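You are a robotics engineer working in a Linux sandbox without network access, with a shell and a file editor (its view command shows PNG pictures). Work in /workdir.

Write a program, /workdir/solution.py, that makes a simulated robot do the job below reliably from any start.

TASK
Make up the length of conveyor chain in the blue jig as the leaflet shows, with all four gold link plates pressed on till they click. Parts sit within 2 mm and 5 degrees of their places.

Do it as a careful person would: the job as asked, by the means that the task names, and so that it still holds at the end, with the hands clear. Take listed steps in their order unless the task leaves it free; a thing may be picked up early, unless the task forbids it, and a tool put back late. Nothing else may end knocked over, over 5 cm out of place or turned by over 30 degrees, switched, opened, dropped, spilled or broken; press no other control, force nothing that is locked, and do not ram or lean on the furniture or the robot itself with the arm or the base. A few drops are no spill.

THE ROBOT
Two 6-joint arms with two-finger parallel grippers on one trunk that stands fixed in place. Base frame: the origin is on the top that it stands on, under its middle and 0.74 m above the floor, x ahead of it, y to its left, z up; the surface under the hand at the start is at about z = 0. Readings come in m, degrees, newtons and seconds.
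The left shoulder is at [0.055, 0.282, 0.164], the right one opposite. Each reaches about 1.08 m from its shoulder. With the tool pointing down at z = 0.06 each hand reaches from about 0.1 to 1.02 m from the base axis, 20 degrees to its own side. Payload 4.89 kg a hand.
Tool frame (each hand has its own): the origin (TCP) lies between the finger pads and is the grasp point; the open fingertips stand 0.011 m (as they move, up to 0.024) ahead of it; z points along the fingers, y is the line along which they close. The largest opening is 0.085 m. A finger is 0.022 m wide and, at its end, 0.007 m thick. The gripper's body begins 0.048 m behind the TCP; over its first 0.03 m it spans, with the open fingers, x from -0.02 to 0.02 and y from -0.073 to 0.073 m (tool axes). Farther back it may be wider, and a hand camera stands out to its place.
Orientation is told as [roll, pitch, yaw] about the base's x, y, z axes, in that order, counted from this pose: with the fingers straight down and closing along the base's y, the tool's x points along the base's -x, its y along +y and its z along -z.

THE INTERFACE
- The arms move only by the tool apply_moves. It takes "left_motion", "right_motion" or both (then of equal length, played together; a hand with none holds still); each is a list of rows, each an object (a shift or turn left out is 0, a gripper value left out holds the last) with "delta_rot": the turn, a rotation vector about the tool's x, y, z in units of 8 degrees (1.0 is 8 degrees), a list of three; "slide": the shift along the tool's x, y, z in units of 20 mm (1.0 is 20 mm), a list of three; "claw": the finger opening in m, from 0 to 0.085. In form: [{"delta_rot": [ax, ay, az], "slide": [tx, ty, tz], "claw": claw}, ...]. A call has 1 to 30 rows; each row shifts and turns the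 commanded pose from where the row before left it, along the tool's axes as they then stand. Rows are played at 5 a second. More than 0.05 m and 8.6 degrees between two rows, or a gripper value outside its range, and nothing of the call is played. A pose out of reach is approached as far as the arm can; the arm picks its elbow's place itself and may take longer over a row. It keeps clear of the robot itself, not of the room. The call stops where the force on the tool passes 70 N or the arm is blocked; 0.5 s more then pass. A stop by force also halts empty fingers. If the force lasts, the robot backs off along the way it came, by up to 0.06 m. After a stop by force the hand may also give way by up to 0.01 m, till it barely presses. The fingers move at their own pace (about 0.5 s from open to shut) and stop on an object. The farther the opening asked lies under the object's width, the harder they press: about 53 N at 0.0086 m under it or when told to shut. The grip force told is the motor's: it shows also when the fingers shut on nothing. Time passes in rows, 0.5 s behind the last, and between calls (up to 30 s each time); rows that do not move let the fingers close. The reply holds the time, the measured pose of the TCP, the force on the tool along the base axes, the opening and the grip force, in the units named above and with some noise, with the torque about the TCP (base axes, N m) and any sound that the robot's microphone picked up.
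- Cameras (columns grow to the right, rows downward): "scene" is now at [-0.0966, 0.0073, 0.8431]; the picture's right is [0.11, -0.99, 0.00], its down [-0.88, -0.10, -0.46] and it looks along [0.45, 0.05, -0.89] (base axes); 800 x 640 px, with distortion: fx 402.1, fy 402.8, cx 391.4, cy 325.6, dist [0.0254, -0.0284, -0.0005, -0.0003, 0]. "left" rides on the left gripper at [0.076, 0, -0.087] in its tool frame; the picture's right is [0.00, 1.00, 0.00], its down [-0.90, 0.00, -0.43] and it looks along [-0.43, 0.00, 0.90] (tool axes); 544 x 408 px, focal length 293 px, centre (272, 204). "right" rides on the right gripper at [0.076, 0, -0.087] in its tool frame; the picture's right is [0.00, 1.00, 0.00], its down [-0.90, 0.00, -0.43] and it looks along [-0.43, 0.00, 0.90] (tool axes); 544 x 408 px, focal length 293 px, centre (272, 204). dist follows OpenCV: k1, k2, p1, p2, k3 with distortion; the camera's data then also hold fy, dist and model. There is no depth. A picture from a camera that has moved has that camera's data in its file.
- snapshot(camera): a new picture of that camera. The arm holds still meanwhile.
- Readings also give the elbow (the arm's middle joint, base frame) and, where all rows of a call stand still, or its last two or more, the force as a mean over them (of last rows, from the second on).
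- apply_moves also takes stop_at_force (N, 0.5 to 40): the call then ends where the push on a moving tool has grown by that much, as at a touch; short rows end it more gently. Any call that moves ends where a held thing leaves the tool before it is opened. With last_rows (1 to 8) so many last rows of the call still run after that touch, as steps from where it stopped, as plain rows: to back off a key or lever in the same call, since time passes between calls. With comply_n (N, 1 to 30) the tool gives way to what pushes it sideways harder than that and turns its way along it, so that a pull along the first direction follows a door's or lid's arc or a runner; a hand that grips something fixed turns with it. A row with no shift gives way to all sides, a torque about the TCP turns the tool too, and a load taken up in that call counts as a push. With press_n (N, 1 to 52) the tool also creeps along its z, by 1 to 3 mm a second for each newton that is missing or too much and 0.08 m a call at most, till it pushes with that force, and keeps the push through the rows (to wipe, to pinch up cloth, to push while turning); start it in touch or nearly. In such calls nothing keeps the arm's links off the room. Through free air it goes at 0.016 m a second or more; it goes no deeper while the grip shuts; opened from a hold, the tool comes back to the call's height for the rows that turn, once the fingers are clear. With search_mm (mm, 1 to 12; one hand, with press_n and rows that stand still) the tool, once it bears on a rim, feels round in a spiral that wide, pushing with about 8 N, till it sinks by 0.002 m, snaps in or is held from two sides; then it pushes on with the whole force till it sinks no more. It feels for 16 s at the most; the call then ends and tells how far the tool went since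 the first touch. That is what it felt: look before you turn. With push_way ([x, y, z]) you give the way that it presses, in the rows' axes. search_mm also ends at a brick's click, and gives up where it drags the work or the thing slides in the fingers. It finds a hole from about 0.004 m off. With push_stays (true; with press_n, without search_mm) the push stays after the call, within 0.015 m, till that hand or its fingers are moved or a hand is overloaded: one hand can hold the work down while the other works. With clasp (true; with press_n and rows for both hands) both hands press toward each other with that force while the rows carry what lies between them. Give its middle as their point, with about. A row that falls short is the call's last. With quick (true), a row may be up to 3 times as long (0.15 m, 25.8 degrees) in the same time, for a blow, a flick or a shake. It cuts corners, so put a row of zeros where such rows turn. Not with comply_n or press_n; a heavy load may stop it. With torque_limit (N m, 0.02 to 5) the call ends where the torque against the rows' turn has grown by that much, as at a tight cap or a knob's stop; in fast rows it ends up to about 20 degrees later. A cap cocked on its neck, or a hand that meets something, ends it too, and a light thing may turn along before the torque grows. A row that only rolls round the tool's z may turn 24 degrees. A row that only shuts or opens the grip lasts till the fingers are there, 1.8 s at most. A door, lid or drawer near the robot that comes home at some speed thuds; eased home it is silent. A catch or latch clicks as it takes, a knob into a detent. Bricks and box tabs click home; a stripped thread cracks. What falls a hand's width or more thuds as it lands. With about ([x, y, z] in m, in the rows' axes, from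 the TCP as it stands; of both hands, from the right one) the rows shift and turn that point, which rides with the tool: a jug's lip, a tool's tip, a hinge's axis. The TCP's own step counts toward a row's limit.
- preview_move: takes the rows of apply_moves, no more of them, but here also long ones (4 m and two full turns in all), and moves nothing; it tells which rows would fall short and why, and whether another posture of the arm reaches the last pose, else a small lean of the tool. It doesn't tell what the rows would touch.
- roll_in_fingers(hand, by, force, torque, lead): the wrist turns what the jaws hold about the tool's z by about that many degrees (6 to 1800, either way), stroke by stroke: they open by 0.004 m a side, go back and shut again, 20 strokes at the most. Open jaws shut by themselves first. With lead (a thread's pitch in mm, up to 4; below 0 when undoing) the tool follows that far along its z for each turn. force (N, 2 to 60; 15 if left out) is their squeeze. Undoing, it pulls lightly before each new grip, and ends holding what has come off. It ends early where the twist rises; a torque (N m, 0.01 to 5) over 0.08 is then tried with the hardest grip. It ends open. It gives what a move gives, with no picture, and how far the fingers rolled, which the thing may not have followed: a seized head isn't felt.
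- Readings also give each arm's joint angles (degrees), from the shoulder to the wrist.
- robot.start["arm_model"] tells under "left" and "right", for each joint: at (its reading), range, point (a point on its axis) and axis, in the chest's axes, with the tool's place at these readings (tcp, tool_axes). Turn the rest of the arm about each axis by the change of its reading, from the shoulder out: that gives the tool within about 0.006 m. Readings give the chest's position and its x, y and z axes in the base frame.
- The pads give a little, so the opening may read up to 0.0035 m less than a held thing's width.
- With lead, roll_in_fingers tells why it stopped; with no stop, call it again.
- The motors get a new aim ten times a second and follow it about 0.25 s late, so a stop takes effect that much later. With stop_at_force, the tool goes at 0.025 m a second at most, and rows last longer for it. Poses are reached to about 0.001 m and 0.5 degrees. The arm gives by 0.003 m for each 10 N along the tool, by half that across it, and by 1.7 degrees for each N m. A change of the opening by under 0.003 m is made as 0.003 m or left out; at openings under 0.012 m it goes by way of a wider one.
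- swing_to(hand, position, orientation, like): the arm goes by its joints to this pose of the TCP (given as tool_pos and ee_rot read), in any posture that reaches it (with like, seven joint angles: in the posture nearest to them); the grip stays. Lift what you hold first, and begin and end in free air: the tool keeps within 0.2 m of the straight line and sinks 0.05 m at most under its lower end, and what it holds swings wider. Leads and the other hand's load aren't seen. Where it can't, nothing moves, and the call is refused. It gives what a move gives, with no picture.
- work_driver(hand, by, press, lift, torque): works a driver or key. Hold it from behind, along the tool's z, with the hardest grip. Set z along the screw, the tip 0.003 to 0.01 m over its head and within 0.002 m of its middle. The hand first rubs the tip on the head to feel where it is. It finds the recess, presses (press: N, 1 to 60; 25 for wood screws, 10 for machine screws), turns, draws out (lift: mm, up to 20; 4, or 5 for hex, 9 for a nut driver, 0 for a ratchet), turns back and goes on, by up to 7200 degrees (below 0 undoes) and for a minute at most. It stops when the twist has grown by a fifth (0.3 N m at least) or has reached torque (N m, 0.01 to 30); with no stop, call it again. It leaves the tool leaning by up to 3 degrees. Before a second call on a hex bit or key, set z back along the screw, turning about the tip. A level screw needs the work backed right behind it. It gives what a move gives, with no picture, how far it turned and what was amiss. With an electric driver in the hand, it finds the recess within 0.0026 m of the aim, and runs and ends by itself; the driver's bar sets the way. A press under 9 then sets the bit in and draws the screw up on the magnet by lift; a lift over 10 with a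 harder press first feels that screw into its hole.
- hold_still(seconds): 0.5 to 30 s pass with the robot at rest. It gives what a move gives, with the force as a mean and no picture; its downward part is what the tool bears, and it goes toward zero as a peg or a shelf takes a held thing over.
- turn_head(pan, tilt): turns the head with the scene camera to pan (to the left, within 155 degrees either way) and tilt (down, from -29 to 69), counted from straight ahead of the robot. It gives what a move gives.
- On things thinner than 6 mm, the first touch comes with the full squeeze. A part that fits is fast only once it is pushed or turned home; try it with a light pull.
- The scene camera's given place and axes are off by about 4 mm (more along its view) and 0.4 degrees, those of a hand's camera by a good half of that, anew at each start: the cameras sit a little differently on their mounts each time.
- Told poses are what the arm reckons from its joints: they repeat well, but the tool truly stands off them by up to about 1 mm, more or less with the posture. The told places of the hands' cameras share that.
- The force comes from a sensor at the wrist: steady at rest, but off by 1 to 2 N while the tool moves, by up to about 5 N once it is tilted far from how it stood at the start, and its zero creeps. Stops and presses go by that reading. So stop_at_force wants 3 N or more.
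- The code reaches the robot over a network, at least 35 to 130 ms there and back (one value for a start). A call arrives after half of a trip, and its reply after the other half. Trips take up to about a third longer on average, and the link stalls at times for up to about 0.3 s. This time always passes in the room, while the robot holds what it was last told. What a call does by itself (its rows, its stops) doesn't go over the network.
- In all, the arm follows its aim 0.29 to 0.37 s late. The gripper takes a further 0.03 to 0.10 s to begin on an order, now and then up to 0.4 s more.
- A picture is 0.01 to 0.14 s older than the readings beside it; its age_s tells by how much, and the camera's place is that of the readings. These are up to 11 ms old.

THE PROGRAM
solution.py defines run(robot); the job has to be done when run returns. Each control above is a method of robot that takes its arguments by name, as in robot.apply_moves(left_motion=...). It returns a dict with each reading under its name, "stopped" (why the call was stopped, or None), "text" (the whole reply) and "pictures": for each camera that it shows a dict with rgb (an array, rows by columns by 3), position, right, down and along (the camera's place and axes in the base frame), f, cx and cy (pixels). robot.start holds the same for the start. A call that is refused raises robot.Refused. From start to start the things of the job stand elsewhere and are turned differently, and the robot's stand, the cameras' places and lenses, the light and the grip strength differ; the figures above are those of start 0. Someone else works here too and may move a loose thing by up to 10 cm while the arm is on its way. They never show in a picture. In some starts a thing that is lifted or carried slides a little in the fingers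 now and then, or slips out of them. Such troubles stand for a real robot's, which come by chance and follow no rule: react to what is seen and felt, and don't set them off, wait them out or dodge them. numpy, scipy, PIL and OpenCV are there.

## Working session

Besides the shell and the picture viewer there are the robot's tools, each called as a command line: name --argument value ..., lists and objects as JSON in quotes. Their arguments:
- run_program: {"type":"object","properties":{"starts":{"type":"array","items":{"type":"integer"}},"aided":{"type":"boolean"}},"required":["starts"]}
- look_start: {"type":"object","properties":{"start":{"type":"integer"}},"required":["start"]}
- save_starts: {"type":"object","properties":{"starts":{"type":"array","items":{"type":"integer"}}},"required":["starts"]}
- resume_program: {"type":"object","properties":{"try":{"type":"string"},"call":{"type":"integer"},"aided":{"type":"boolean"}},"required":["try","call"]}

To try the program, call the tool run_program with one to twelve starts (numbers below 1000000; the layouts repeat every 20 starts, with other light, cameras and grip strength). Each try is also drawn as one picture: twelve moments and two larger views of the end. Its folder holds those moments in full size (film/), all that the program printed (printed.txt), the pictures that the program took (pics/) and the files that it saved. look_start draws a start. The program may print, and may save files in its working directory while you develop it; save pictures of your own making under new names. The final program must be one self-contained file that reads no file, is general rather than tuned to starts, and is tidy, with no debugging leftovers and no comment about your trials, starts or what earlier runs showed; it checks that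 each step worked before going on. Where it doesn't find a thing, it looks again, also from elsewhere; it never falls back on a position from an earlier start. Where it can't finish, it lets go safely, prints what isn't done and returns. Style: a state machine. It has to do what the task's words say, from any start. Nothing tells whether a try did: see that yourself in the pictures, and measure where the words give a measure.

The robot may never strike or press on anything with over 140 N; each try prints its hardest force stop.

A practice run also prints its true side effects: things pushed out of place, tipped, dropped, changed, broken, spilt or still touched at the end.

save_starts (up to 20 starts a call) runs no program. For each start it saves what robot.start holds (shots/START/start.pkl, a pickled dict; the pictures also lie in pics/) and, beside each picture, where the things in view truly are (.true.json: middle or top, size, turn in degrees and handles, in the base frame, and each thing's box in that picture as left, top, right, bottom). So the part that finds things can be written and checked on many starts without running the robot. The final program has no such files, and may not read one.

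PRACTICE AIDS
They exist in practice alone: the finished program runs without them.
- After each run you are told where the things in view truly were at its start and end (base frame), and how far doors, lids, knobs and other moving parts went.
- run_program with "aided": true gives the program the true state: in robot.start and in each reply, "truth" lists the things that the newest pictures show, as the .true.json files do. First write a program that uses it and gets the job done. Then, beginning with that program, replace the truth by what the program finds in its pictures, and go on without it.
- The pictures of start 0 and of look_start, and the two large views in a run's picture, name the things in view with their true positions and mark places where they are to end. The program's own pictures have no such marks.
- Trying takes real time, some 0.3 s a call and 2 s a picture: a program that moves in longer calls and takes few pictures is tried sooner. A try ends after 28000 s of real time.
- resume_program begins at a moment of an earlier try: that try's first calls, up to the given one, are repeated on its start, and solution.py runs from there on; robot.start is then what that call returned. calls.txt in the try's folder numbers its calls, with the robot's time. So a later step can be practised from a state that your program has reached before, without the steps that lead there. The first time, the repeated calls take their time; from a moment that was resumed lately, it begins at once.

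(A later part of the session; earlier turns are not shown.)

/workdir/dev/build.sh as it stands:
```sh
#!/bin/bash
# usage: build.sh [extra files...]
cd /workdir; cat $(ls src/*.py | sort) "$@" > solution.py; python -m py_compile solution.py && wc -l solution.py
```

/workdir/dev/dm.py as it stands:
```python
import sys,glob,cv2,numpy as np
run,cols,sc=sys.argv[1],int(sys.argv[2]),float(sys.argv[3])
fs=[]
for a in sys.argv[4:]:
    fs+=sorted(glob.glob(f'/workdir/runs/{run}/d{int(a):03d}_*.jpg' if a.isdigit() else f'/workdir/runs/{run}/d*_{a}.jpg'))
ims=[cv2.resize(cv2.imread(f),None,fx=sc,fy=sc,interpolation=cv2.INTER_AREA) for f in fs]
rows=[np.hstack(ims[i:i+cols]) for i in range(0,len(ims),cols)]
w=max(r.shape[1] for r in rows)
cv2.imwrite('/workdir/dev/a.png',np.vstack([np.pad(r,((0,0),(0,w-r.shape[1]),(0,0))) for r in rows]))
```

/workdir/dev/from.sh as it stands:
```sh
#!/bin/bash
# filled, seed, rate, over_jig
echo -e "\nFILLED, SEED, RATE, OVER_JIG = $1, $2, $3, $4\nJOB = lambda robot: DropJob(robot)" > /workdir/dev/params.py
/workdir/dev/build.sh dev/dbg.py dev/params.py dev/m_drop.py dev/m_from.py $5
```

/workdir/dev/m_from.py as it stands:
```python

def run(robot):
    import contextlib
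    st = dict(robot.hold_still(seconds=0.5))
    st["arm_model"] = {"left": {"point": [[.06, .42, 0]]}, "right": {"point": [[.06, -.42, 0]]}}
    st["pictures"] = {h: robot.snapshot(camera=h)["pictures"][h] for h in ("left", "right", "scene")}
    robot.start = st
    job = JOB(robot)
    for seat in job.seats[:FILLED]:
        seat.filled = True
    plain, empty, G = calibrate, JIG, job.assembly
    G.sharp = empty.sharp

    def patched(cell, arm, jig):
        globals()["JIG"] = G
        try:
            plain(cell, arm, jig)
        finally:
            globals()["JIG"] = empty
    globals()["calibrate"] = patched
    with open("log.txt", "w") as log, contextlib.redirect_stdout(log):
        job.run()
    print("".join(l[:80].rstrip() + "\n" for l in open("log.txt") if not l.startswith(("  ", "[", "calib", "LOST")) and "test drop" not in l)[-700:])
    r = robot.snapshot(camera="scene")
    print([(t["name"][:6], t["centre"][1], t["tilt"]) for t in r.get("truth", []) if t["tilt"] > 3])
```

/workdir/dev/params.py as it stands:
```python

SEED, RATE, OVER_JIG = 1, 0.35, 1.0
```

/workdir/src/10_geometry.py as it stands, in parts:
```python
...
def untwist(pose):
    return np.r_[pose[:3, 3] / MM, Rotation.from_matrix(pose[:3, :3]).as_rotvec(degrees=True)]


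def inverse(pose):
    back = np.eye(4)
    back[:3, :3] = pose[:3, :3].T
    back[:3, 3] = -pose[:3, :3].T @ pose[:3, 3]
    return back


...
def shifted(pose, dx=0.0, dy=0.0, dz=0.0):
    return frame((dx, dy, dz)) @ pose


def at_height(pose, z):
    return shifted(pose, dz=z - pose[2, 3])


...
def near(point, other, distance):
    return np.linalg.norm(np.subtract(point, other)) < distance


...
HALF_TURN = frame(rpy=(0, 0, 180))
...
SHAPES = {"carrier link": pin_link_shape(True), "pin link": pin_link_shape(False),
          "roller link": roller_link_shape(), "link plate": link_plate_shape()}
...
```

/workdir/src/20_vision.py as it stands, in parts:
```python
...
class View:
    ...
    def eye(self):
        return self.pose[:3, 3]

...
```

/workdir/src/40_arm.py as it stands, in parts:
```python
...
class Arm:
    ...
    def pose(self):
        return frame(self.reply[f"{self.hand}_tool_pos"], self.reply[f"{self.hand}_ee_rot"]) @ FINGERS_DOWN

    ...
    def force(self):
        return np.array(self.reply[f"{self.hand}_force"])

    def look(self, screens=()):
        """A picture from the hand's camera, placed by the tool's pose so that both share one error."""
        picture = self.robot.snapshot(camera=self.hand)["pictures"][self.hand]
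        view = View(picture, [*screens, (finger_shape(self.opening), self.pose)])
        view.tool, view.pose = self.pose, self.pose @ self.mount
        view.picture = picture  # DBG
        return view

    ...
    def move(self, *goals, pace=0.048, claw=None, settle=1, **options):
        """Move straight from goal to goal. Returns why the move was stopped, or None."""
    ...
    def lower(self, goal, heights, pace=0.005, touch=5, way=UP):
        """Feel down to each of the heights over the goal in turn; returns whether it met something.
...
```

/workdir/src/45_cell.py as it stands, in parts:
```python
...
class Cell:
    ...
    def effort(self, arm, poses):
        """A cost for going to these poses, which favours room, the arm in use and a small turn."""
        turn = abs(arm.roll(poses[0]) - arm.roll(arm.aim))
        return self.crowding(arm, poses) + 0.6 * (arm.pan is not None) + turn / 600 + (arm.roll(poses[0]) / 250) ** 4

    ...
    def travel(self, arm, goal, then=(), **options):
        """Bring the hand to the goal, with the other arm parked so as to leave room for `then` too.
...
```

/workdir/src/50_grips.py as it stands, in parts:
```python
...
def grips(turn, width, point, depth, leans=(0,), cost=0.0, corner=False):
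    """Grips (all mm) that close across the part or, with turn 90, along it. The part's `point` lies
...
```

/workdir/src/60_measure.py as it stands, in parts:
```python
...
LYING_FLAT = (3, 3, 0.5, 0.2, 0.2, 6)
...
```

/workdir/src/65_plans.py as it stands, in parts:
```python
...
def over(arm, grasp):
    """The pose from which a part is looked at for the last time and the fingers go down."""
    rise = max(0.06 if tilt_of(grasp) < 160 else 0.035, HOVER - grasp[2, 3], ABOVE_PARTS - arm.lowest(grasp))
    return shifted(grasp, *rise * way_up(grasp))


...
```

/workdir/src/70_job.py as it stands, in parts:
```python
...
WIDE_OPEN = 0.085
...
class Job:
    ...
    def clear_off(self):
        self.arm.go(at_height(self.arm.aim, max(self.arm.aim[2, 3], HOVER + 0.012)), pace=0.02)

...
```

```bash
cd /workdir; grep -n " 87[0-9]\.[0-9]" runs/030_start1/calls.txt | head -8; dev/from.sh 11 1 0 0
```

```text
497:497 871.1 s apply_moves
498:498 872.5 s apply_moves
499:499 873.4 s apply_moves
500:500 874.5 s apply_moves
501:501 875.6 s apply_moves
502:502 876.7 s turn_head
503:503 877.1 s preview_move
1906 solution.py
```

resume_program --try "030_start1" --call 501 --aided true

```text
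start 1: the program ran to its end; ended at 2516 s after 765 calls; force stops 1, the hardest at 70 N; side effects: none; picture: runs/031_start1/film.png
truly, at the start (base frame, m): roller link middle [0.37, 0.408, 0.014], turned 118.0 degrees; roller link middle [0.167, 0.185, 0.014], turned 86.0 degrees; roller link middle [0.172, 0.081, 0.014], turned 139.0 degrees; roller link middle [0.057, 0.242, 0.014], turned -32.0 degrees; roller link middle [0.475, 0.146, 0.014], turned 179.0 degrees; carrier link middle [0.224, -0.318, 0.02], turned -155.0 degrees; pin link middle [0.189, -0.061, 0.02], turned 101.0 degrees; carrier link middle [0.36, -0.378, 0.02], turned -86.0 degrees; pin link middle [0.445, -0.237, 0.02], turned -102.0 degrees; link plate middle [0.456, 0.064, 0.016], turned 7.0 degrees; link plate middle [0.464, 0.007, 0.016], turned 7.0 degrees; link plate middle [0.471, -0.051, 0.016], turned 7.0 degrees; link plate middle [0.478, -0.108, 0.016], turned 7.0 degrees; leaflet middle [0.695, 0.122, 0.133], turned -85.0 degrees; plate rest middle [0.467, -0.022, 0.007], turned -83.0 degrees
truly, at the end (base frame, m): roller link middle [0.31, -0.087, 0.03], turned 90.0 degrees; roller link middle [0.31, 0.167, 0.03], turned 90.0 degrees; roller link middle [0.31, 0.103, 0.03], turned 90.0 degrees; roller link middle [0.31, -0.023, 0.03], turned 90.0 degrees; roller link middle [0.31, 0.04, 0.03], turned -91.0 degrees; carrier link middle [0.333, 0.135, 0.032], turned -90.0 degrees; pin link middle [0.31, 0.072, 0.032], turned 90.0 degrees; carrier link middle [0.333, 0.01, 0.032], turned -88.0 degrees; pin link middle [0.31, -0.055, 0.032], turned -90.0 degrees; link plate middle [0.31, 0.135, 0.047], turned 90.0 degrees; link plate middle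 [0.31, -0.055, 0.047], turned -90.0 degrees; link plate middle [0.31, 0.072, 0.047], turned 91.0 degrees; link plate middle [0.31, 0.009, 0.047], turned -88.0 degrees
d of it
link plate 3: set down, to be taken anew
link plate 3: set down, to be taken anew
link plate 4: it does not lie where it seemed to
link plate 4: the fingers did not get hold of it
link plate 4: it is no longer where it was
link plate 4: it does not lie where it seemed to
link plate 4: it does not lie where it seemed to
link plate 4: it is no longer where it was
link plate 4: it is no longer where it was
link plate 4: the fingers did not get hold of it
link plate 4: it does not lie where it seemed to
link plate 4: it does not lie where it seemed to
link plate 4: no hand has room to take it
link plate 4: set down, to be taken anew
The chain is made up, with all four plates clicked on.

[]
```

```bash
cd /workdir; grep -v "seat off\|seat score\|jig score\|^calib" runs/031_start1/log.txt | cut -c1-200 | head -150
```

```text
[881.0] survey carrier link 1
[917.4] survey carrier link 1
[('car', 385, 32, 0)]
[('car', 385, 32, 0), ('lin', 256, -136, 2), ('rol', 469, 85, 1), ('rol', 444, 13, 1), ('rol', 435, 71, 1), ('rol', 472, 43, 1), ('rol', 431, 84, 1), ('rol', 459, 48, 1), ('rol', 467, 92, 1), ('lin', 
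[1090.1] locate link plate 3
  #11 locate score 0.68 n 89 at [335.39  18.46  14.14] yaw 95.9 tilt 0.0 
  truth [([0.31, 0.135, 0.047], 90.0, 0), ([0.334, 0.019, 0.02], -83.0, 10), ([0.31, 0.071, 0.047], 90.0, 0)] fit mid [333.97  19.09  20.35]
  #12 search score 0.96 n 96 at [333.65  19.1   18.38] yaw 96.6 tilt 9.4 
  #13 search score 0.96 n 96 at [333.65  19.1   18.38] yaw 96.6 tilt 9.4 
  grip 0.9 right 0.0568 1 (array([ 0.48, -0.29,  0.  ]), 0, 9)
  #14 approach score 0.96 n 116 at [333.66  19.18  18.42] yaw 96.4 tilt 9.4 [ 0.08 -0.01  0.04  0.06  0.01 -0.12]
  gripped 0.0 28.9 [ 1.59 -0.43 -7.48  0.15  0.16  0.04]
link plate 3: the fingers did not get hold of it
[1122.1] survey link plate 3
[('car', 385, 31, 0)]
[('car', 385, 31, 0), ('lin', 249, -136, 2), ('rol', 447, -51, 1), ('rol', 454, -103, 1), ('rol', 489, -101, 1), ('rol', 483, -53, 1), ('lin', 250, -130, 2), ('rol', 441, 25, 1), ('rol', 451, -94, 1),
[1160.5] locate link plate 3
  #15 locate score 0.56 n 104 at [ 262.75 -129.62   14.74] yaw 2.8 tilt 0.0 
  truth [([0.265, -0.13, 0.012], 8.0, 158)] fit mid [ 264.86 -130.43   12.79]
  #16 search score 0.84 n 150 at [ 265.61 -130.43   10.94] yaw 7.9 tilt 22.3 
  #17 search score 0.84 n 150 at [ 265.61 -130.43   10.94] yaw 7.9 tilt 22.3 
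  grip 0.1 left 0.023 22 None
  #18 approach score 0.88 n 143 at [ 265.71 -130.25   10.98] yaw 7.8 tilt 22.2 [ 0.13  0.16 -0.   -0.03  0.04 -0.12]
  gripped 0.0221 38.1 [-1.87  0.34  0.83 -0.02  0.15  0.27]
  #19 held score 0.85 n 100 at [311.39   7.19  64.78] yaw 89.7 tilt 3.3 [-0.25  0.07  1.36  0.02  3.39 -0.  ]
  mouth [0.69 0.01 0.06 0.01 0.08] down [ 0.38 -0.12  0.03] [-0.9  0.9  3.8]
  touched [-0.51  0.48  0.82  0.05  0.28 -0.18] [ 0.   0.5 -0.5]
  pressed [0] [-1.81  1.78  1.22  0.15 -0.02 -0.08] [-7.4  9.6 53.8] 0.012 20.60000000000002
  ! 1226.6 [] stopped in row 2 (left hand): the held thing left the tool; the commanded pose is now the measured one [309.5   8.2  76.3] 0.0115
link plate 3: it has not clicked
  grip 40.0 right 0.025 0 (array([ 0.47, -0.29,  0.  ]), 0, 0)
  #21 approach score 0.90 n 100 at [309.87   7.29  45.1 ] yaw 89.9 tilt 0.0 [-0.92 -0.13 -0.17  0.    0.03 -0.25]
  gripped 0.0 27.4 [-0.68 -0.38 -6.63 -0.05  0.09  0.68]
link plate 3: the fingers did not get hold of it
[1271.7] survey link plate 3
[('car', 385, 32, 0), ('lin', 300, -134, np.float64(-1.2157011725035876)), ('lin', 310, 8, -1.5)]
[1286.4] locate link plate 3
  #22 locate score 0.29 n 34 at [ 298.06 -139.48    0.08] yaw -1.0 tilt 0.0 
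  truth [] fit mid [329.5  -91.64  33.57]
  #23 search score 0.30 n 126 at [327.51 -91.65  33.38] yaw 92.2 tilt 84.5 
  #24 search score 0.30 n 126 at [327.51 -91.65  33.38] yaw 92.2 tilt 84.5 
link plate 3: it does not lie where it seemed to
[1325.3] survey link plate 3
[('car', 385, 31, 0), ('lin', 300, -134, np.float64(-1.2150662911869625)), ('lin', 310, 8, -1.5)]
[1333.4] locate link plate 3
  #25 locate score 0.63 n 84 at [335.26  34.56  14.8 ] yaw 90.6 tilt 0.0 
  truth [([0.334, 0.035, 0.02], -90.0, 11), ([0.31, 0.071, 0.047], 90.0, 0), ([0.311, 0.008, 0.047], 90.0, 180)] fit mid [310.58   8.66  47.34]
  #26 search score 0.80 n 98 at [310.6    8.65  45.34] yaw -90.1 tilt 0.4 
  #27 search score 0.80 n 98 at [310.6    8.65  45.34] yaw -90.1 tilt 0.4 
  grip 40.0 right 0.025 0 (array([ 0.47, -0.29,  0.  ]), 0, 0)
  #28 approach score 0.82 n 100 at [310.37   8.72  45.19] yaw -90.1 tilt 0.4 [-0.07 -0.23 -0.15  0.    0.03 -0.  ]
  gripped 0.0 27.7 [ 0.52 -0.28 -6.7  -0.2  -0.03 -0.01]
link plate 3: the fingers did not get hold of it
[1385.1] survey link plate 3
[('car', 385, 33, 0), ('lin', 300, -134, np.float64(-1.2157011725035876)), ('lin', 310, 8, -1.5)]
[1395.3] locate link plate 3
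  #29 locate score 0.42 n 116 at [277.12  69.71  14.15] yaw 89.5 tilt 0.0 
  truth [([0.336, 0.035, 0.02], -90.0, 10), ([0.31, 0.071, 0.047], 91.0, 0), ([0.31, 0.009, 0.047], 91.0, 180)] fit mid [310.29   8.45  46.32]
  #30 search score 0.88 n 98 at [310.3    8.45  44.32] yaw 90.7 tilt 0.2 
  #31 search score 0.88 n 98 at [310.3    8.45  44.32] yaw 90.7 tilt 0.2 
  grip 40.0 right 0.025 0 (array([ 0.48, -0.29,  0.  ]), 0, 0)
  #32 approach score 0.89 n 101 at [310.22   8.33  44.39] yaw 90.5 tilt 0.2 [-0.13  0.08  0.06 -0.   -0.01 -0.17]
  gripped 0.0216 37.9 [-0.02 -0.26 -0.95  0.11  0.22  0.03]
  landed [-0.1  -0.3  -0.64  0.1   0.2  -0.  ] [ 0.6 -1.2  1.6]
link plate 3: set down, to be taken anew
[1438.9] locate link plate 3
  #33 locate score 0.97 n 116 at [ 476.26 -286.05    0.01] yaw 90.0 tilt 0.0 
  grip 6.7 right 0.025 63 (array([ 0.43, -0.4 ,  0.03]), 121, 58)
  #34 approach score 0.98 n 116 at [ 476.33 -285.94   -0.04] yaw 90.0 tilt 0.0 [ 0.11 -0.06 -0.05  0.    0.   -0.04]
  gripped 0.0235 37.8 [-0.23 -0.11  0.1   0.03  0.01 -0.02]
  landed [ 0.42  0.4   0.03 -0.   -0.   -0.  ] [ 0.9 -1.6  0.8]
link plate 3: set down, to be taken anew
[1477.9] locate link plate 3
  #35 locate score 0.96 n 116 at [ 428.02 -384.25    0.04] yaw 90.0 tilt 0.0 
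  grip 0.0 right 0.023 0 None
  #36 approach score 0.97 n 116 at [ 428.24 -384.27   -0.04] yaw 89.9 tilt 0.0 [-0.02 -0.22 -0.09  0.   -0.02 -0.09]
  gripped 0.0216 37.6 [ 0.08 -0.04 -0.07  0.2   0.18  0.04]
  #37 held score 0.86 n 97 at [309.64   7.6   64.19] yaw 90.1 tilt 0.3 [ 0.06  0.1   0.07  0.    0.34 -0.13]
  mouth [-0.17  0.58  0.18  0.13  0.12] down [ 0.69 -0.16  2.08] [ 0.5 -0.1  1.9]
  touched [-0.3   0.12 -2.04  0.18 -0.19 -0.24] [-0.1 -0.6  1.1]
  ! 1521.2 ['snap']  [310.6   7.9  73. ] 0.0123
  pressed [1] [-0.    0.62 -0.45 -0.12 -0.48 -0.24] [-3.2 -6.7 27.4] 0.0123 10.400000000000006
[('car', 385, 33, 0), ('rol', 452, 95, 1), ('rol', 487, 20, 1), ('rol', 471, 62, 1), ('rol', 432, 84, 1), ('rol', 459, 46, 1), ('rol', 468, 92, 1), ('lin', 321, 168, 1.5), ('lin', 321, 38, 1.5), ('lin
[1542.2] locate link plate 4
  #39 locate score 0.36 n 116 at [281.28 -36.83  14.11] yaw 94.4 tilt 0.0 
  truth [([0.31, 0.009, 0.047], -90.0, 0)] fit mid [309.97 -55.86  43.07]
  #40 search score 0.47 n 99 at [309.94 -55.84  41.07] yaw -90.5 tilt 1.0 
  #41 search score 0.47 n 99 at [309.94 -55.84  41.07] yaw -90.5 tilt 1.0 
link plate 4: it does not lie where it seemed to
[1580.6] survey link plate 4
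[('car', 385, 32, 0)]
[('car', 385, 32, 0), ('rol', 490, -102, 1), ('rol', 447, -51, 1), ('rol', 454, -103, 1), ('rol', 483, -54, 1), ('rol', 442, 26, 1), ('rol', 452, -94, 1), ('rol', 437, 78, 1), ('rol', 445, -31, 1), ('
[1618.4] locate link plate 4
  #42 locate score 0.67 n 97 at [336.81  34.    14.81] yaw 89.5 tilt 0.0 
  truth [([0.31, 0.135, 0.047], 90.0, 0), ([0.336, 0.035, 0.02], -90.0, 10), ([0.31, 0.071, 0.047], 91.0, 0), ([0.31, 0.009, 0.047], -90.0, 0)] fit mid [335.68  34.72  20.91]
  #43 search score 0.96 n 99 at [335.3   34.72  18.95] yaw 89.9 tilt 10.9 
  #44 search score 0.96 n 99 at [335.3   34.72  18.95] yaw 89.9 tilt 10.9 
  grip 0.9 right 0.0568 2 (array([ 0.47, -0.29,  0.  ]), 0, 9)
  #45 approach score 0.93 n 116 at [335.88  34.57  18.64] yaw 90.0 tilt 10.7 [-0.15 -0.63 -0.2  -0.25 -0.02  0.02]
  gripped 0.0 27.9 [ 0.6   0.29 -7.23 -0.05 -0.14 -0.14]
link plate 4: the fingers did not get hold of it
[1668.1] survey link plate 4
[('car', 385, 33, 0)]
[('car', 385, 33, 0), ('rol', 447, -53, 1), ('rol', 489, -102, 1), ('rol', 482, -54, 1), ('rol', 454, -104, 1), ('rol', 444, -31, 1), ('rol', 441, 26, 1), ('rol', 451, -93, 1), ('rol', 437, 78, 1), ('
[1705.2] locate link plate 4
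  #46 locate score 0.37 n 116 at [281.24 116.3   14.81] yaw 84.9 tilt 0.0 
  truth [([0.31, 0.135, 0.047], 90.0, 0), ([0.31, 0.072, 0.047], 91.0, 0)] fit mid [324.32 223.29  28.88]
  #47 search score 0.79 n 153 at [324.33 221.33  28.49] yaw 179.7 tilt 78.6 
  #48 search score 0.79 n 153 at [324.33 221.33  28.49] yaw 179.7 tilt 78.6 
  grip 2.6 right 0.0568 43 (array([0.35, 0.42, 0.  ]), 0, 36)
  #49 approach score 0.19 n 148 at [327.85 229.79  28.37] yaw -179.9 tilt 78.6 [-3.47 -1.93  8.26 -0.03  0.35  0.11]
link plate 4: it is no longer where it was
[1747.7] survey link plate 4
[('car', 385, 32, 0)]
[('car', 385, 32, 0), ('rol', 446, -48, 1), ('rol', 489, -100, 1), ('rol', 482, -51, 1), ('rol', 454, -102, 1), ('rol', 451, -93, 1), ('rol', 441, 26, 1), ('rol', 445, -31, 1), ('rol', 437, 77, 1), ('
[1785.2] locate link plate 4
  #50 locate score 0.47 n 116 at [335.3   22.45  14.86] yaw 84.8 tilt 0.0 
  truth [([0.31, 0.135, 0.047], 90.0, 0), ([0.336, 0.023, 0.02], -95.0, 10), ([0.31, 0.072, 0.047], 91.0, 0), ([0.31, 0.008, 0.047], -92.0, 0)] fit mid [390.7  -12.11  45.74]
  #51 search score 0.35 n 153 at [392.69 -11.96  45.59] yaw -85.6 tilt 85.7 
  #52 search score 0.35 n 153 at [392.69 -11.96  45.59] yaw -85.6 tilt 85.7 
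link plate 4: it does not lie where it seemed to
[1824.6] survey link plate 4
[('car', 385, 32, 0)]
[('car', 385, 32, 0), ('rol', 447, -48, 1), ('rol', 454, -102, 1), ('rol', 482, -51, 1), ('rol', 490, -101, 1), ('rol', 443, -30, 1), ('rol', 450, -93, 1), ('rol', 436, 79, 1), ('rol', 440, 28, 1), ('
[1857.7] locate link plate 4
  #53 locate score 0.21 n 40 at [356.51 216.61   0.78] yaw 172.2 tilt 0.0 
  truth [([0.31, 0.135, 0.047], 90.0, 0), ([0.31, 0.072, 0.047], 91.0, 0)] fit mid [359.84  89.03  43.83]
  #54 search score 0.42 n 153 at [360.61  89.8   42.15] yaw -82.6 tilt 32.9 
  #55 search score 0.42 n 153 at [360.61  89.8   42.15] yaw -82.6 tilt 32.9 
link plate 4: it does not lie where it seemed to
[1896.4] survey link plate 4
[('car', 385, 33, 0)]
[('car', 385, 33, 0), ('rol', 489, -101, 1), ('rol', 447, -48, 1), ('rol', 454, -102, 1), ('rol', 482, -51, 1), ('rol', 452, -93, 1), ('rol', 437, 78, 1), ('rol', 445, -31, 1), ('rol', 441, 26, 1), ('
[1933.8] locate link plate 4
  #56 locate score 0.20 n 116 at [398.51 -22.14  14.83] yaw 93.4 tilt 0.0 
  truth [([0.31, 0.008, 0.047], -92.0, 0)] fit mid [403.53 -49.47  47.65]
  #57 search score 0.71 n 153 at [402.5  -49.61  45.93] yaw 96.4 tilt 31.1 
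  #58 search score 0.71 n 153 at [402.5  -49.61  45.93] yaw 96.4 tilt 31.1 
  grip 0.2 left 0.023 31 None
  #59 approach score 0.21 n 143 at [399.54 -55.23  45.91] yaw 96.6 tilt 31.1 [-5.26  3.01 -1.91  0.01  0.14  0.21]
link plate 4: it is no longer where it was
[1980.9] survey link plate 4
[('car', 385, 35, 0)]
[('car', 385, 35, 0), ('rol', 453, -102, 1), ('rol', 446, -48, 1), ('rol', 488, -102, 1), ('rol', 482, -51, 1), ('rol', 443, -29, 1), ('rol', 440, 28, 1), ('rol', 450, -93, 1), ('rol', 435, 79, 1), ('
[2016.1] locate link plate 4
  #60 locate score 0.43 n 116 at [276.98 -11.87  14.78] yaw 87.1 tilt 0.0 
  truth [([0.31, 0.008, 0.047], -92.0, 0)] fit mid [411.11  19.41  17.04]
  #61 search score 0.66 n 153 at [410.08  19.27  15.34] yaw 95.5 tilt 31.4 
  #62 search score 0.66 n 153 at [410.08  19.27  15.34] yaw 95.5 tilt 31.4 
  grip 3.1 left 0.023 31 None
```

```bash
cd /workdir; grep -n "  ! " runs/031_start1/log.txt | grep -v snap | cut -c1-220; ls runs | tr '\n' ' '; for f in runs/0{14,15,16,17,18,19,20,21,22,23,24}*/log.txt; do grep -H -A14 "has not clicked" $f 2>/dev/null | grep "approach\|gripped\|grip \|landed" | cut -c1-170; done | head -60
```

```text
47:  ! 1226.6 [] stopped in row 2 (left hand): the held thing left the tool; the commanded pose is now the measured one [309.5   8.2  76.3] 0.0115
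183:  ! 2143.6 [] stopped in row 1 (right hand): the force on the tool passed its limit at 70 N (the readings are from after the stop); the commanded pose is now the me [350.   30.5  44.9] 0.0
002_start0 003_start20 004_start0 005_start1 005_start2 005_start3 005_start4 006_start0 007_start0 008_start1 008_start2 008_start3 008_start4 009_start4 010_start4 011_start1 011_start3 011_start4 012_start1 012_start3 012_start4 013_start4 014_start4 015_start4 016_start4 017_start10 017_start14 017_start4 018_start10 019_start10 020_start0 020_start5 021_start0 022_start0 023_start0 024_start14 025_start11 025_start12 025_start6 025_start7 025_start8 025_start9 026_start13 026_start15 026_start16 026_start17 026_start18 026_start19 026_start21 026_start22 026_start23 026_start25 026_start40 027_start1 027_start11 027_start15 027_start6 028_start6 029_start6 030_start1 030_start15 031_start1 runs/024_start14/log.txt-  grip 20.2 right 0.025 3 (array([0.47, 0.26, 0.  ]), 0, 0)
runs/024_start14/log.txt-  #26 approach score 0.89 n 98 at [309.92 -28.71  44.46] yaw -90.1 tilt 3.0 [ 0.28 -0.08 -0.07 -0.11  0.15  0.03]
runs/024_start14/log.txt-  gripped 0.0236 45.8 [ 0.18  0.2  -0.26 -0.05 -0.09 -0.19]
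runs/024_start14/log.txt-  landed [-0.08 -1.2  -0.62  0.2  -0.   -0.  ] [-0.4 -0.6  0.6]
runs/024_start14/log.txt-  grip 6.7 left 0.025 63 (array([0.44, 0.38, 0.03]), 121, 58)
runs/024_start14/log.txt-  grip 20.1 right 0.025 2 (array([ 0.5 , -0.36,  0.  ]), 0, 0)
runs/024_start14/log.txt-  #42 approach score 0.91 n 93 at [309.95 -92.63  44.77] yaw -90.1 tilt 2.1 [ 0.22 -0.09  0.05 -0.07 -0.03 -0.  ]
runs/024_start14/log.txt-  gripped 0.0 33.0 [ 0.51  0.07 -7.06 -0.09 -0.54  0.1 ]
```

```bash
cd /workdir; grep -v "seat off\|seat score\|jig score\|^calib\|^\[(" runs/031_start1/log.txt | cut -c1-200 | sed -n '137,215p'
```

```text
  #65 search score 0.93 n 102 at [335.54  22.39  17.76] yaw 84.7 tilt 10.0 
  #66 search score 0.93 n 102 at [335.54  22.39  17.76] yaw 84.7 tilt 10.0 
  grip 0.9 right 0.0568 1 (array([ 0.47, -0.29,  0.  ]), 0, 9)
  #67 approach score 0.96 n 116 at [335.58  22.66  17.78] yaw 84.7 tilt 10.0 [ 0.27 -0.01  0.03 -0.04 -0.06 -0.03]
  ! 2143.6 [] stopped in row 1 (right hand): the force on the tool passed its limit at 70 N (the readings are from after the stop); the commanded pose is now the me [350.   30.5  44.9] 0.0
  gripped 0.0 26.0 [ 2.14 -8.8  -7.77  0.73  0.33  0.38]
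link plate 4: the fingers did not get hold of it
[2147.3] survey link plate 4
[2184.7] locate link plate 4
  #68 locate score 0.41 n 116 at [277.25  90.28  14.1 ] yaw 91.4 tilt 0.0 
  truth [([0.31, 0.135, 0.047], 90.0, 0), ([0.31, 0.072, 0.047], 91.0, 0)] fit mid [384.36  91.35  59.13]
  #69 search score 0.48 n 152 at [382.67  91.23  58.06] yaw 92.3 tilt 57.6 
  #70 search score 0.48 n 152 at [382.67  91.23  58.06] yaw 92.3 tilt 57.6 
link plate 4: it does not lie where it seemed to
[2236.6] survey link plate 4
[2273.0] locate link plate 4
  #71 locate score 0.42 n 88 at [326.56 -99.5   14.06] yaw 98.7 tilt 0.0 
  truth [([0.31, 0.008, 0.047], -91.0, 0)] fit mid [380.69 -77.42  10.05]
  #72 search score 0.48 n 117 at [382.68 -77.62  10.02] yaw -96.0 tilt 89.0 
  #73 search score 0.48 n 117 at [382.68 -77.62  10.02] yaw -96.0 tilt 89.0 
link plate 4: it does not lie where it seemed to
[2323.3] survey link plate 4
[2357.8] locate link plate 4
  #74 locate score 0.86 n 116 at [340.03  24.19  15.08] yaw 84.8 tilt 0.0 
link plate 4: no hand has room to take it
[2364.7] survey link plate 4
[2398.6] locate link plate 4
  #75 locate score 0.86 n 116 at [339.32  23.55  15.07] yaw 84.7 tilt 0.0 
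  grip 0.9 right 0.0568 9 (array([ 0.47, -0.29,  0.  ]), 0, 9)
  #76 approach score 0.93 n 116 at [339.7   23.61  15.29] yaw 84.6 tilt 0.0 [ 0.1  -0.37  0.22  0.01  0.   -0.08]
  gripped 0.056 36.9 [ 1.15  0.68  0.13 -0.47  0.23 -0.07]
  landed [ 0.75 -1.06 -0.12  0.02  0.   -0.1 ] [ 1.  -1.2  0.5]
link plate 4: set down, to be taken anew
[2457.6] locate link plate 4
  #77 locate score 0.98 n 116 at [ 472.68 -285.     -0.03] yaw 48.4 tilt 0.0 
  grip 0.1 right 0.023 0 None
  #78 approach score 0.96 n 116 at [ 472.6  -285.03   -0.12] yaw 48.3 tilt 0.0 [-0.07  0.05 -0.09 -0.    0.01 -0.1 ]
  gripped 0.0221 37.6 [-0.32 -0.92 -0.15 -0.01 -0.11 -0.07]
  #79 held score 0.91 n 99 at [309.11 -55.62  64.07] yaw 90.0 tilt 0.2 [ 0.14 -0.06  0.15 -0.01  0.3  -0.03]
  mouth [-0.1   0.14  0.14  0.14 -0.16] down [ 0.49 -0.35  1.59] [ 0.5 -0.9  1.4]
  touched [-0.09 -0.16 -1.67 -0.15 -0.16  0.13] [ 0.  -0.8  1.3]
  ! 2498.8 ['snap']  [309.8 -55.4  72.9] 0.012
  pressed [1] [-0.19 -0.16 -0.17  0.05  0.04  0.13] [-1.7 -4.5 20.1] 0.012 7.50000000000002
The chain is made up, with all four plates clicked on.
```

```bash
cd /workdir; grep -n " 122[0-9]\.[0-9]\| 123[0-9]\.[0-9]" runs/031_start1/calls.txt | head -12; head -3 runs/031_start1/calls.txt; cat > dev/m_depth.py <<'E'


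class DepthJob(Job):
    def choose(self):
        self.seat = seat = self.seats[11]
        arm = self.arm = self.cell.arms[0]
        self.part = seat.pose(arm.jig)
        for width, turn in ((25, 0), (56.75, 90)):
            for last in (0.0008, 0, -0.001, -0.002, -0.003, -0.004):
                grip = grips(turn, width, (0, 0, 0.3), 0)
                grip = min(grip, key=lambda g: self.cell.effort(arm, [self.part @ g.hold]))
                grasp = self.part @ grip.hold
                self.cell.travel(arm, over(arm, grasp), [grasp], claw=WIDE_OPEN)
                view = arm.look([(self.assembly, arm.jig)])
                fit = view.fit(SHAPES[seat.kind], seat.pose(arm.jig), LYING_FLAT)
                grasp = at_height(max((fit.pose @ grip.hold @ t for t in (np.eye(4), HALF_TURN)), key=lambda p: p[:3, 0] @ arm.aim[:3, 0]), (seat.pose(arm.jig) @ grip.hold)[2, 3])
                arm.grip(grip.width + 0.008)
                arm.lower(grasp, (0.02, 0.012, 0.004))
                arm.lower(grasp, [last], pace=0.001, touch=4)
                z0 = untwist(inverse(grasp) @ arm.pose)[2]
                arm.grip(grip.width - 0.011)
                o, z1, sq = arm.opening, untwist(inverse(grasp) @ arm.pose)[2], arm.squeeze
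                arm.move(shifted(arm.aim, dz=0.005), pace=0.002, stop_at_force=8)
                t = self.robot.snapshot(camera="right")["truth"]
                print("D", width, last, f"fit {fit.pose[2,3]*1000:.1f} z {z0:.1f} {z1:.1f} o {o*1000:.1f} {arm.opening*1000:.1f} sq {sq} F {arm.force[2]}",
                      [(x["name"][0], x["centre"][2], x["tilt"]) for x in t if near(x["centre"][:2], self.part[:2, 3], 0.04) and x["name"][0] in "rl" and x["centre"][2] > .025])
                arm.lower(grasp, [last], pace=0.002, touch=4)
                arm.grip(grip.width + 0.008)
                self.clear_off()
            break
        return None


JOB = DepthJob
E
sed -i 's/\[-700:\]/[-1500:]/' dev/m_from.py; dev/from.sh 11 1 0 0 dev/m_depth.py
```

```text
662:662 1220.9 s apply_moves
663:663 1223.2 s apply_moves
664:664 1224.5 s apply_moves
665:665 1225.6 s apply_moves
666:666 1226.6 s apply_moves
667:667 1227.8 s apply_moves
668:668 1229.1 s apply_moves
669:669 1230.5 s preview_move
670:670 1237.2 s apply_moves
1 1.4 s apply_moves
2 2.5 s apply_moves
3 3.6 s turn_head
1940 solution.py
```

resume_program --try "031_start1" --call 668 --aided true

```text
start 1: the program ran to its end; ended at 1531 s after 153 calls; force stops 0; side effects: none; picture: runs/032_start1/film.png
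truly, at the start (base frame, m): roller link middle [0.37, 0.408, 0.014], turned 118.0 degrees; roller link middle [0.167, 0.185, 0.014], turned 86.0 degrees; roller link middle [0.172, 0.081, 0.014], turned 139.0 degrees; roller link middle [0.057, 0.242, 0.014], turned -32.0 degrees; roller link middle [0.475, 0.146, 0.014], turned 179.0 degrees; carrier link middle [0.224, -0.318, 0.02], turned -155.0 degrees; pin link middle [0.189, -0.061, 0.02], turned 101.0 degrees; carrier link middle [0.36, -0.378, 0.02], turned -86.0 degrees; pin link middle [0.445, -0.237, 0.02], turned -102.0 degrees; link plate middle [0.456, 0.064, 0.016], turned 7.0 degrees; link plate middle [0.464, 0.007, 0.016], turned 7.0 degrees; link plate middle [0.471, -0.051, 0.016], turned 7.0 degrees; link plate middle [0.478, -0.108, 0.016], turned 7.0 degrees; leaflet middle [0.695, 0.122, 0.133], turned -85.0 degrees; plate rest middle [0.467, -0.022, 0.007], turned -83.0 degrees
truly, at the end (base frame, m): roller link middle [0.31, -0.087, 0.03], turned 90.0 degrees; roller link middle [0.31, 0.167, 0.03], turned 90.0 degrees; roller link middle [0.31, 0.103, 0.03], turned 89.0 degrees; roller link middle [0.31, -0.024, 0.034], turned 91.0 degrees; roller link middle [0.31, 0.04, 0.031], turned -89.0 degrees; carrier link middle [0.333, 0.135, 0.032], turned -90.0 degrees; pin link middle [0.31, 0.072, 0.032], turned 90.0 degrees; carrier link middle [0.332, 0.008, 0.034], turned -90.0 degrees; pin link middle [0.31, -0.056, 0.032], turned -90.0 degrees; link plate middle [0.31, 0.135, 0.047], turned 90.0 degrees; link plate middle [0.334, 0.034, 0.02], turned -91.0 degrees; link plate middle [0.31, 0.072, 0.047], turned 90.0 degrees; link plate middle [0.31, 0.009, 0.049], turned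 90.0 degrees; plate rest middle [0.467, -0.009, 0.007], turned -83.0 degrees; leaflet middle [0.695, 0.122, 0.133], turned -85.0 degrees
D 25 0.0008 fit 44.5 z -0.8 -0.9 o 21.6 21.6 sq 37.4 F -0.1 [('r', 0.03, 0), ('r
D 25 0 fit 44.5 z -0.2 -0.3 o 21.6 21.6 sq 36.9 F 0.1 [('r', 0.03, 0), ('r', 0.0
D 25 -0.001 fit 44.6 z 0.9 0.8 o 21.6 21.6 sq 37.2 F -0.8 [('r', 0.03, 0), ('r',
D 25 -0.002 fit 44.6 z 1.9 1.6 o 21.6 21.6 sq 36.5 F -0.5 [('r', 0.03, 0), ('r',
D 25 -0.003 fit 44.5 z 3.3 2.9 o 21.6 21.6 sq 36.4 F -1.4 [('r', 0.03, 0), ('r',
D 25 -0.004 fit 44.5 z 4.5 4.4 o 21.6 21.6 sq 37.3 F -4.9 [('r', 0.034, 0), ('r'
Not done: link plate 3, link plate 4

[('link p', 0.034, 6), ('link p', 0.009, 177)]
```

```bash
cd /workdir; grep "^D " runs/032_start1/log.txt
```

```text
D 25 0.0008 fit 44.5 z -0.8 -0.9 o 21.6 21.6 sq 37.4 F -0.1 [('r', 0.03, 0), ('r', 0.03, 0), ('l', 0.051, 180)]
D 25 0 fit 44.5 z -0.2 -0.3 o 21.6 21.6 sq 36.9 F 0.1 [('r', 0.03, 0), ('r', 0.03, 0), ('l', 0.051, 180)]
D 25 -0.001 fit 44.6 z 0.9 0.8 o 21.6 21.6 sq 37.2 F -0.8 [('r', 0.03, 0), ('r', 0.03, 0), ('l', 0.051, 180)]
D 25 -0.002 fit 44.6 z 1.9 1.6 o 21.6 21.6 sq 36.5 F -0.5 [('r', 0.03, 0), ('r', 0.03, 0), ('l', 0.052, 180)]
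D 25 -0.003 fit 44.5 z 3.3 2.9 o 21.6 21.6 sq 36.4 F -1.4 [('r', 0.03, 0), ('r', 0.03, 0), ('l', 0.052, 180)]
D 25 -0.004 fit 44.5 z 4.5 4.4 o 21.6 21.6 sq 37.3 F -4.9 [('r', 0.034, 0), ('r', 0.033, 2), ('l', 0.05, 180)]
```

```bash
cd /workdir; python dev/dm.py 031_start1 3 0.8 47 48 57 58 61 62 && echo ok; cat src/20_vision.py
```

```text
ok

# ---------------------------------------------------------------------------------- vision

GAMMA = 2.2
NUDGE = 0.01
LAYER = 6 * MM
INNER = 0.3


def as_shown(light):
    return 255 * np.maximum(light, 0) ** (1 / GAMMA)


@dataclass
class Fit:
    pose: np.ndarray
    score: float
    count: int


class View:
    """One picture with its camera; `screens` lists (shape, pose) of things that block the sight."""

    def __init__(self, picture, screens=()):
        u, _, vt = np.linalg.svd(np.array([picture[k] for k in ("right", "down", "along")]).T)
        self.pose = frame(picture["position"])
        self.pose[:3, :3] = u @ vt
        self.tool = None
        self.focal = np.array([picture["f"], picture.get("fy", picture["f"])])
        self.centre = np.array([picture["cx"], picture["cy"]]) - 0.5
        self.dist = np.array(picture.get("dist", np.zeros(5)), float)
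        self.screens = list(screens)
        self.light = cv2.GaussianBlur((picture["rgb"].astype(np.float32) / 255) ** GAMMA, (0, 0), 0.7)
        self.image = as_shown(self.light)
        self.size = np.array(self.image.shape[1::-1])
        grain = np.median(np.linalg.norm(np.diff(self.image, axis=1), axis=2))
        self.faint = 1.5 + 2.0 * grain

    @property
    def eye(self):
        return self.pose[:3, 3]

    def project(self, points):
        local = carry(inverse(self.pose), points)
        depth = np.maximum(local[..., 2], 0.01)
        x, y = local[..., 0] / depth, local[..., 1] / depth
        k1, k2, p1, p2, k3 = self.dist
        r = np.minimum(x * x + y * y, 2.2)
        gain = 1 + r * (k1 + r * (k2 + r * k3))
        bent = np.stack([x * gain + 2 * p1 * x * y + p2 * (r + 2 * x * x),
                         y * gain + 2 * p2 * x * y + p1 * (r + 2 * y * y)], -1)
        return bent * self.focal + self.centre

    def dropped(self, points, z):
        """Where the sight lines through the points meet the level z."""
        rays = points - self.eye
        return self.eye + rays * ((z - self.eye[2]) / np.minimum(rays[..., 2:], -1e-6))

    def sample(self, pixels):
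        pixels = pixels.astype(np.float32)
        return cv2.remap(self.light, pixels[..., 0], pixels[..., 1], cv2.INTER_CUBIC,
                         borderMode=cv2.BORDER_REPLICATE)

    def shows(self, points, screens=()):
        pixels = self.project(points)
        seen = ((pixels > 3) & (pixels < self.size - 4)).all(1)
        for shape, pose in [*screens, *self.screens]:
            back = inverse(pose)
            seen[seen] = ~shape.hides(carry(back, points[seen]), carry(back, self.eye))
        return seen

    def outline(self, shape, pose):
        """The shape's edges that this camera can see: points and tangents in the shape's frame."""
        points, tangents = shape.edges(carry(inverse(pose), self.eye))
        seen = self.shows(carry(pose, points), [(shape, pose)])
        return points[seen], tangents[seen]

    def edges_near(self, pose, points, tangents, reach):
        """For each edge point: its pixel, its normal, and the offset and strength of the colour
        step that is found along that normal."""
        pixels = self.project(carry(pose, points))
        normals = unit(self.project(carry(pose, points + 0.1 * MM * tangents)) - pixels)[:, ::-1] * (1, -1)
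        offsets = np.arange(-reach - 1, reach + 1.01, 0.25)
        profile = self.sample(pixels[:, None] + normals[:, None] * offsets[:, None])
        step = np.linalg.norm(profile[:, 4:] - profile[:, :-4], axis=2)
        before, here, after = step[:, :-2], step[:, 1:-1], step[:, 2:]
        offsets = offsets[3:-3]
        shown = as_shown(profile)
        peaks = np.linalg.norm(shown[:, 5:-1] - shown[:, 1:-5], axis=2) * ((here > before) & (here >= after))
        merit = np.minimum(peaks, 3 * self.faint) * (1 + 0.002 * peaks) * np.exp(-(offsets / reach) ** 2)
        best = np.arange(len(points)), merit.argmax(1)
        bend = np.minimum(before[best] - 2 * here[best] + after[best], -1e-9)
        fine = 0.125 * np.clip((before[best] - after[best]) / bend, -1, 1)
        return pixels, normals, offsets[best[1]] + fine, peaks[best]

    def judge(self, shape, pose):
        """The share of the shape's visible edges that the picture bears out. Within the silhouette of
        a black thing, edges hardly show and count for little."""
        points, tangents = self.outline(shape, pose)
        if len(points) < 20:
            return Fit(pose, 0.0, len(points))
        _, _, offsets, strength = self.edges_near(pose, points, tangents, 1.5)
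        borne = np.clip(strength / self.faint - 0.7, 0, 1) * np.exp(-(offsets / 0.9) ** 2)
        weights = np.ones(len(points))
        if shape.black:
            eye = carry(inverse(pose), self.eye)
            behind, aside = points + 0.06 * unit(points - eye), 1.2 * MM * unit(np.cross(tangents, points - eye))
            weights[shape.hides(behind + aside, eye) & shape.hides(behind - aside, eye)] = INNER
        return Fit(pose, float(np.average(borne, weights=weights)), len(points))

    def pulls(self, shape, pose, nudged, reach):
        """How far each visible edge point lies off the picture's edge, how much that is to be
        trusted, and how fast it moves toward it as the pose is nudged."""
        points, tangents = self.outline(shape, pose)
        if len(points) < 20:
            return np.zeros(0), np.zeros(0), np.zeros((0, 6))
        pixels, normals, offsets, strength = self.edges_near(pose, points, tangents, reach)
        slopes = [((self.project(carry(other, points)) - pixels) * normals).sum(1) / NUDGE for other in nudged]
        return offsets, np.clip(strength / self.faint - 0.7, 0, 1), np.stack(slopes, 1)

    def fit(self, shape, guess, slack, about=None, reaches=(5, 3, 2, 1.5), also=()):
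        """Pull the shape onto the edges of this picture, and of the views in `also`. `slack` is how
        far the pose may be expected to differ from the guess, in mm and degrees along and about the
        axes of the frame `about`, which are the base's axes at the guess unless given."""
        about = frame(guess[:3, 3]) if about is None else about
        local = inverse(about) @ guess
        views, step, slack = [self, *also], np.zeros(6), np.asarray(slack, float)
        for reach in reaches:
            pose, *nudged = (about @ twist(step + nudge) @ local for nudge in NUDGE * np.eye(7, 6, -1))
            offsets, trust, slopes = map(np.concatenate, zip(*(view.pulls(shape, pose, nudged, reach) for view in views)))
            change = np.zeros(6)
            for scale in reach * np.array([1.0, 0.6, 0.4, 0.3, 0.25]):
                weight = trust / (1 + ((offsets - slopes @ change) / scale) ** 2) ** 2
                change = np.linalg.solve(slopes.T @ (slopes * weight[:, None]) + np.diag(slack ** -2),
                                         slopes.T @ (weight * offsets) - step / slack ** 2)
            step += change
        return min((view.judge(shape, about @ twist(step) @ local) for view in views), key=lambda fit: fit.score)

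    @cached_property
    def fresh_edges(self):
        """The picture's edges, but for those of the screens, as complex numbers of twice their angle."""
        gy, gx = np.gradient(self.image, axis=(0, 1))
        edges = ((gx + 1j * gy) ** 2).sum(2)
        edges *= np.tanh(np.sqrt(np.abs(edges)) / (1.7 * self.faint)) ** 2 / np.maximum(np.abs(edges), 1e-6)
        known = np.zeros(edges.shape, np.uint8)
        for shape, pose in self.screens:
            points, tangents = self.outline(shape, pose)
            strokes = [self.project(carry(pose, points + reach * tangents)) for reach in (-2 * MM, 2 * MM)]
            cv2.polylines(known, np.stack(strokes, 1).round().astype(np.int32), False, 1, 3)
        return (np.dstack([edges.real, edges.imag]) * (known == 0)[..., None]).astype(np.float32)

    def matcher(self, shape, middle, reach, cell):
        """A function that tells how well a pose matches as it slides over the table by up to `reach`
        cells. The picture's edges are laid flat at several levels, and each point is matched at its own."""
        span = int(np.linalg.norm(shape.sharp[:, :3], axis=1).max() * 2 / cell) + 8
        x, y = np.meshgrid(*(centre + np.arange(-reach - span, reach + span + 1) * cell for centre in middle[:2]))
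        edges = cv2.GaussianBlur(self.fresh_edges, (0, 0), 0.8 * cell * self.focal[0] / np.linalg.norm(middle - self.eye))

        @cache
        def windows(level):
            pixels = self.project(np.dstack([x, y, np.full_like(x, level)])).astype(np.float32)
            flat = cv2.remap(edges, pixels, None, cv2.INTER_LINEAR).view(np.complex64)[..., 0]
            return np.lib.stride_tricks.sliding_window_view(flat, (2 * reach + 1,) * 2)

        def match(pose):
            eye = carry(inverse(pose), self.eye)
            points, tangents = (part[::round(cell / MM)] for part in shape.edges(eye))
            seen = ~shape.hides(points, eye)
            spots, ahead = carry(pose, points[seen]), carry(pose, points[seen] + MM * tangents[seen])
            weights = -(unit(self.project(ahead) - self.project(spots)) @ (1, -1j)).astype(np.complex64) ** 2
            levels = np.round(spots[:, 2] / LAYER) * LAYER
            cells = np.round((self.dropped(spots, levels[:, None]) - middle)[:, :2] / cell).astype(int) + span
            columns, rows = np.clip(cells, 0, 2 * span).T
            return sum(np.tensordot(weights[at], windows(level)[rows[at], columns[at]], 1).real
                       for level in np.unique(levels) for at in [levels == level]) / (len(spots) + 10 * MM / cell)

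        return match


def distinct(poses, distance, angle, keep):
    """The first so many of the poses that are not alike."""
    kept = []
    for pose in poses:
        if len(kept) == keep:
            break
        if not any(alike(pose, other, distance, angle) for other in kept):
            kept.append(pose)
    return kept


def sweep(views, shape, guesses, radius, keep, cell=MM):
    """Slide each guess over the table by up to `radius`; return the poses that match the views best."""
    reach, found = int(radius / cell), []
    matchers = [view.matcher(shape, guesses[0][:3, 3], reach, cell) for view in views]
    for guess in guesses:
        match = sum(matcher(guess) for matcher in matchers)
        for _ in range(2):
            _, value, _, (column, row) = cv2.minMaxLoc(match)
            found.append((value, shifted(guess, (column - reach) * cell, (row - reach) * cell)))
            cv2.circle(match, (column, row), round(6 * MM / cell), -1.0, -1)
    found.sort(key=lambda item: -item[0])
    return distinct((pose for _, pose in found), 4 * cell, 12 * cell / MM, keep)
```

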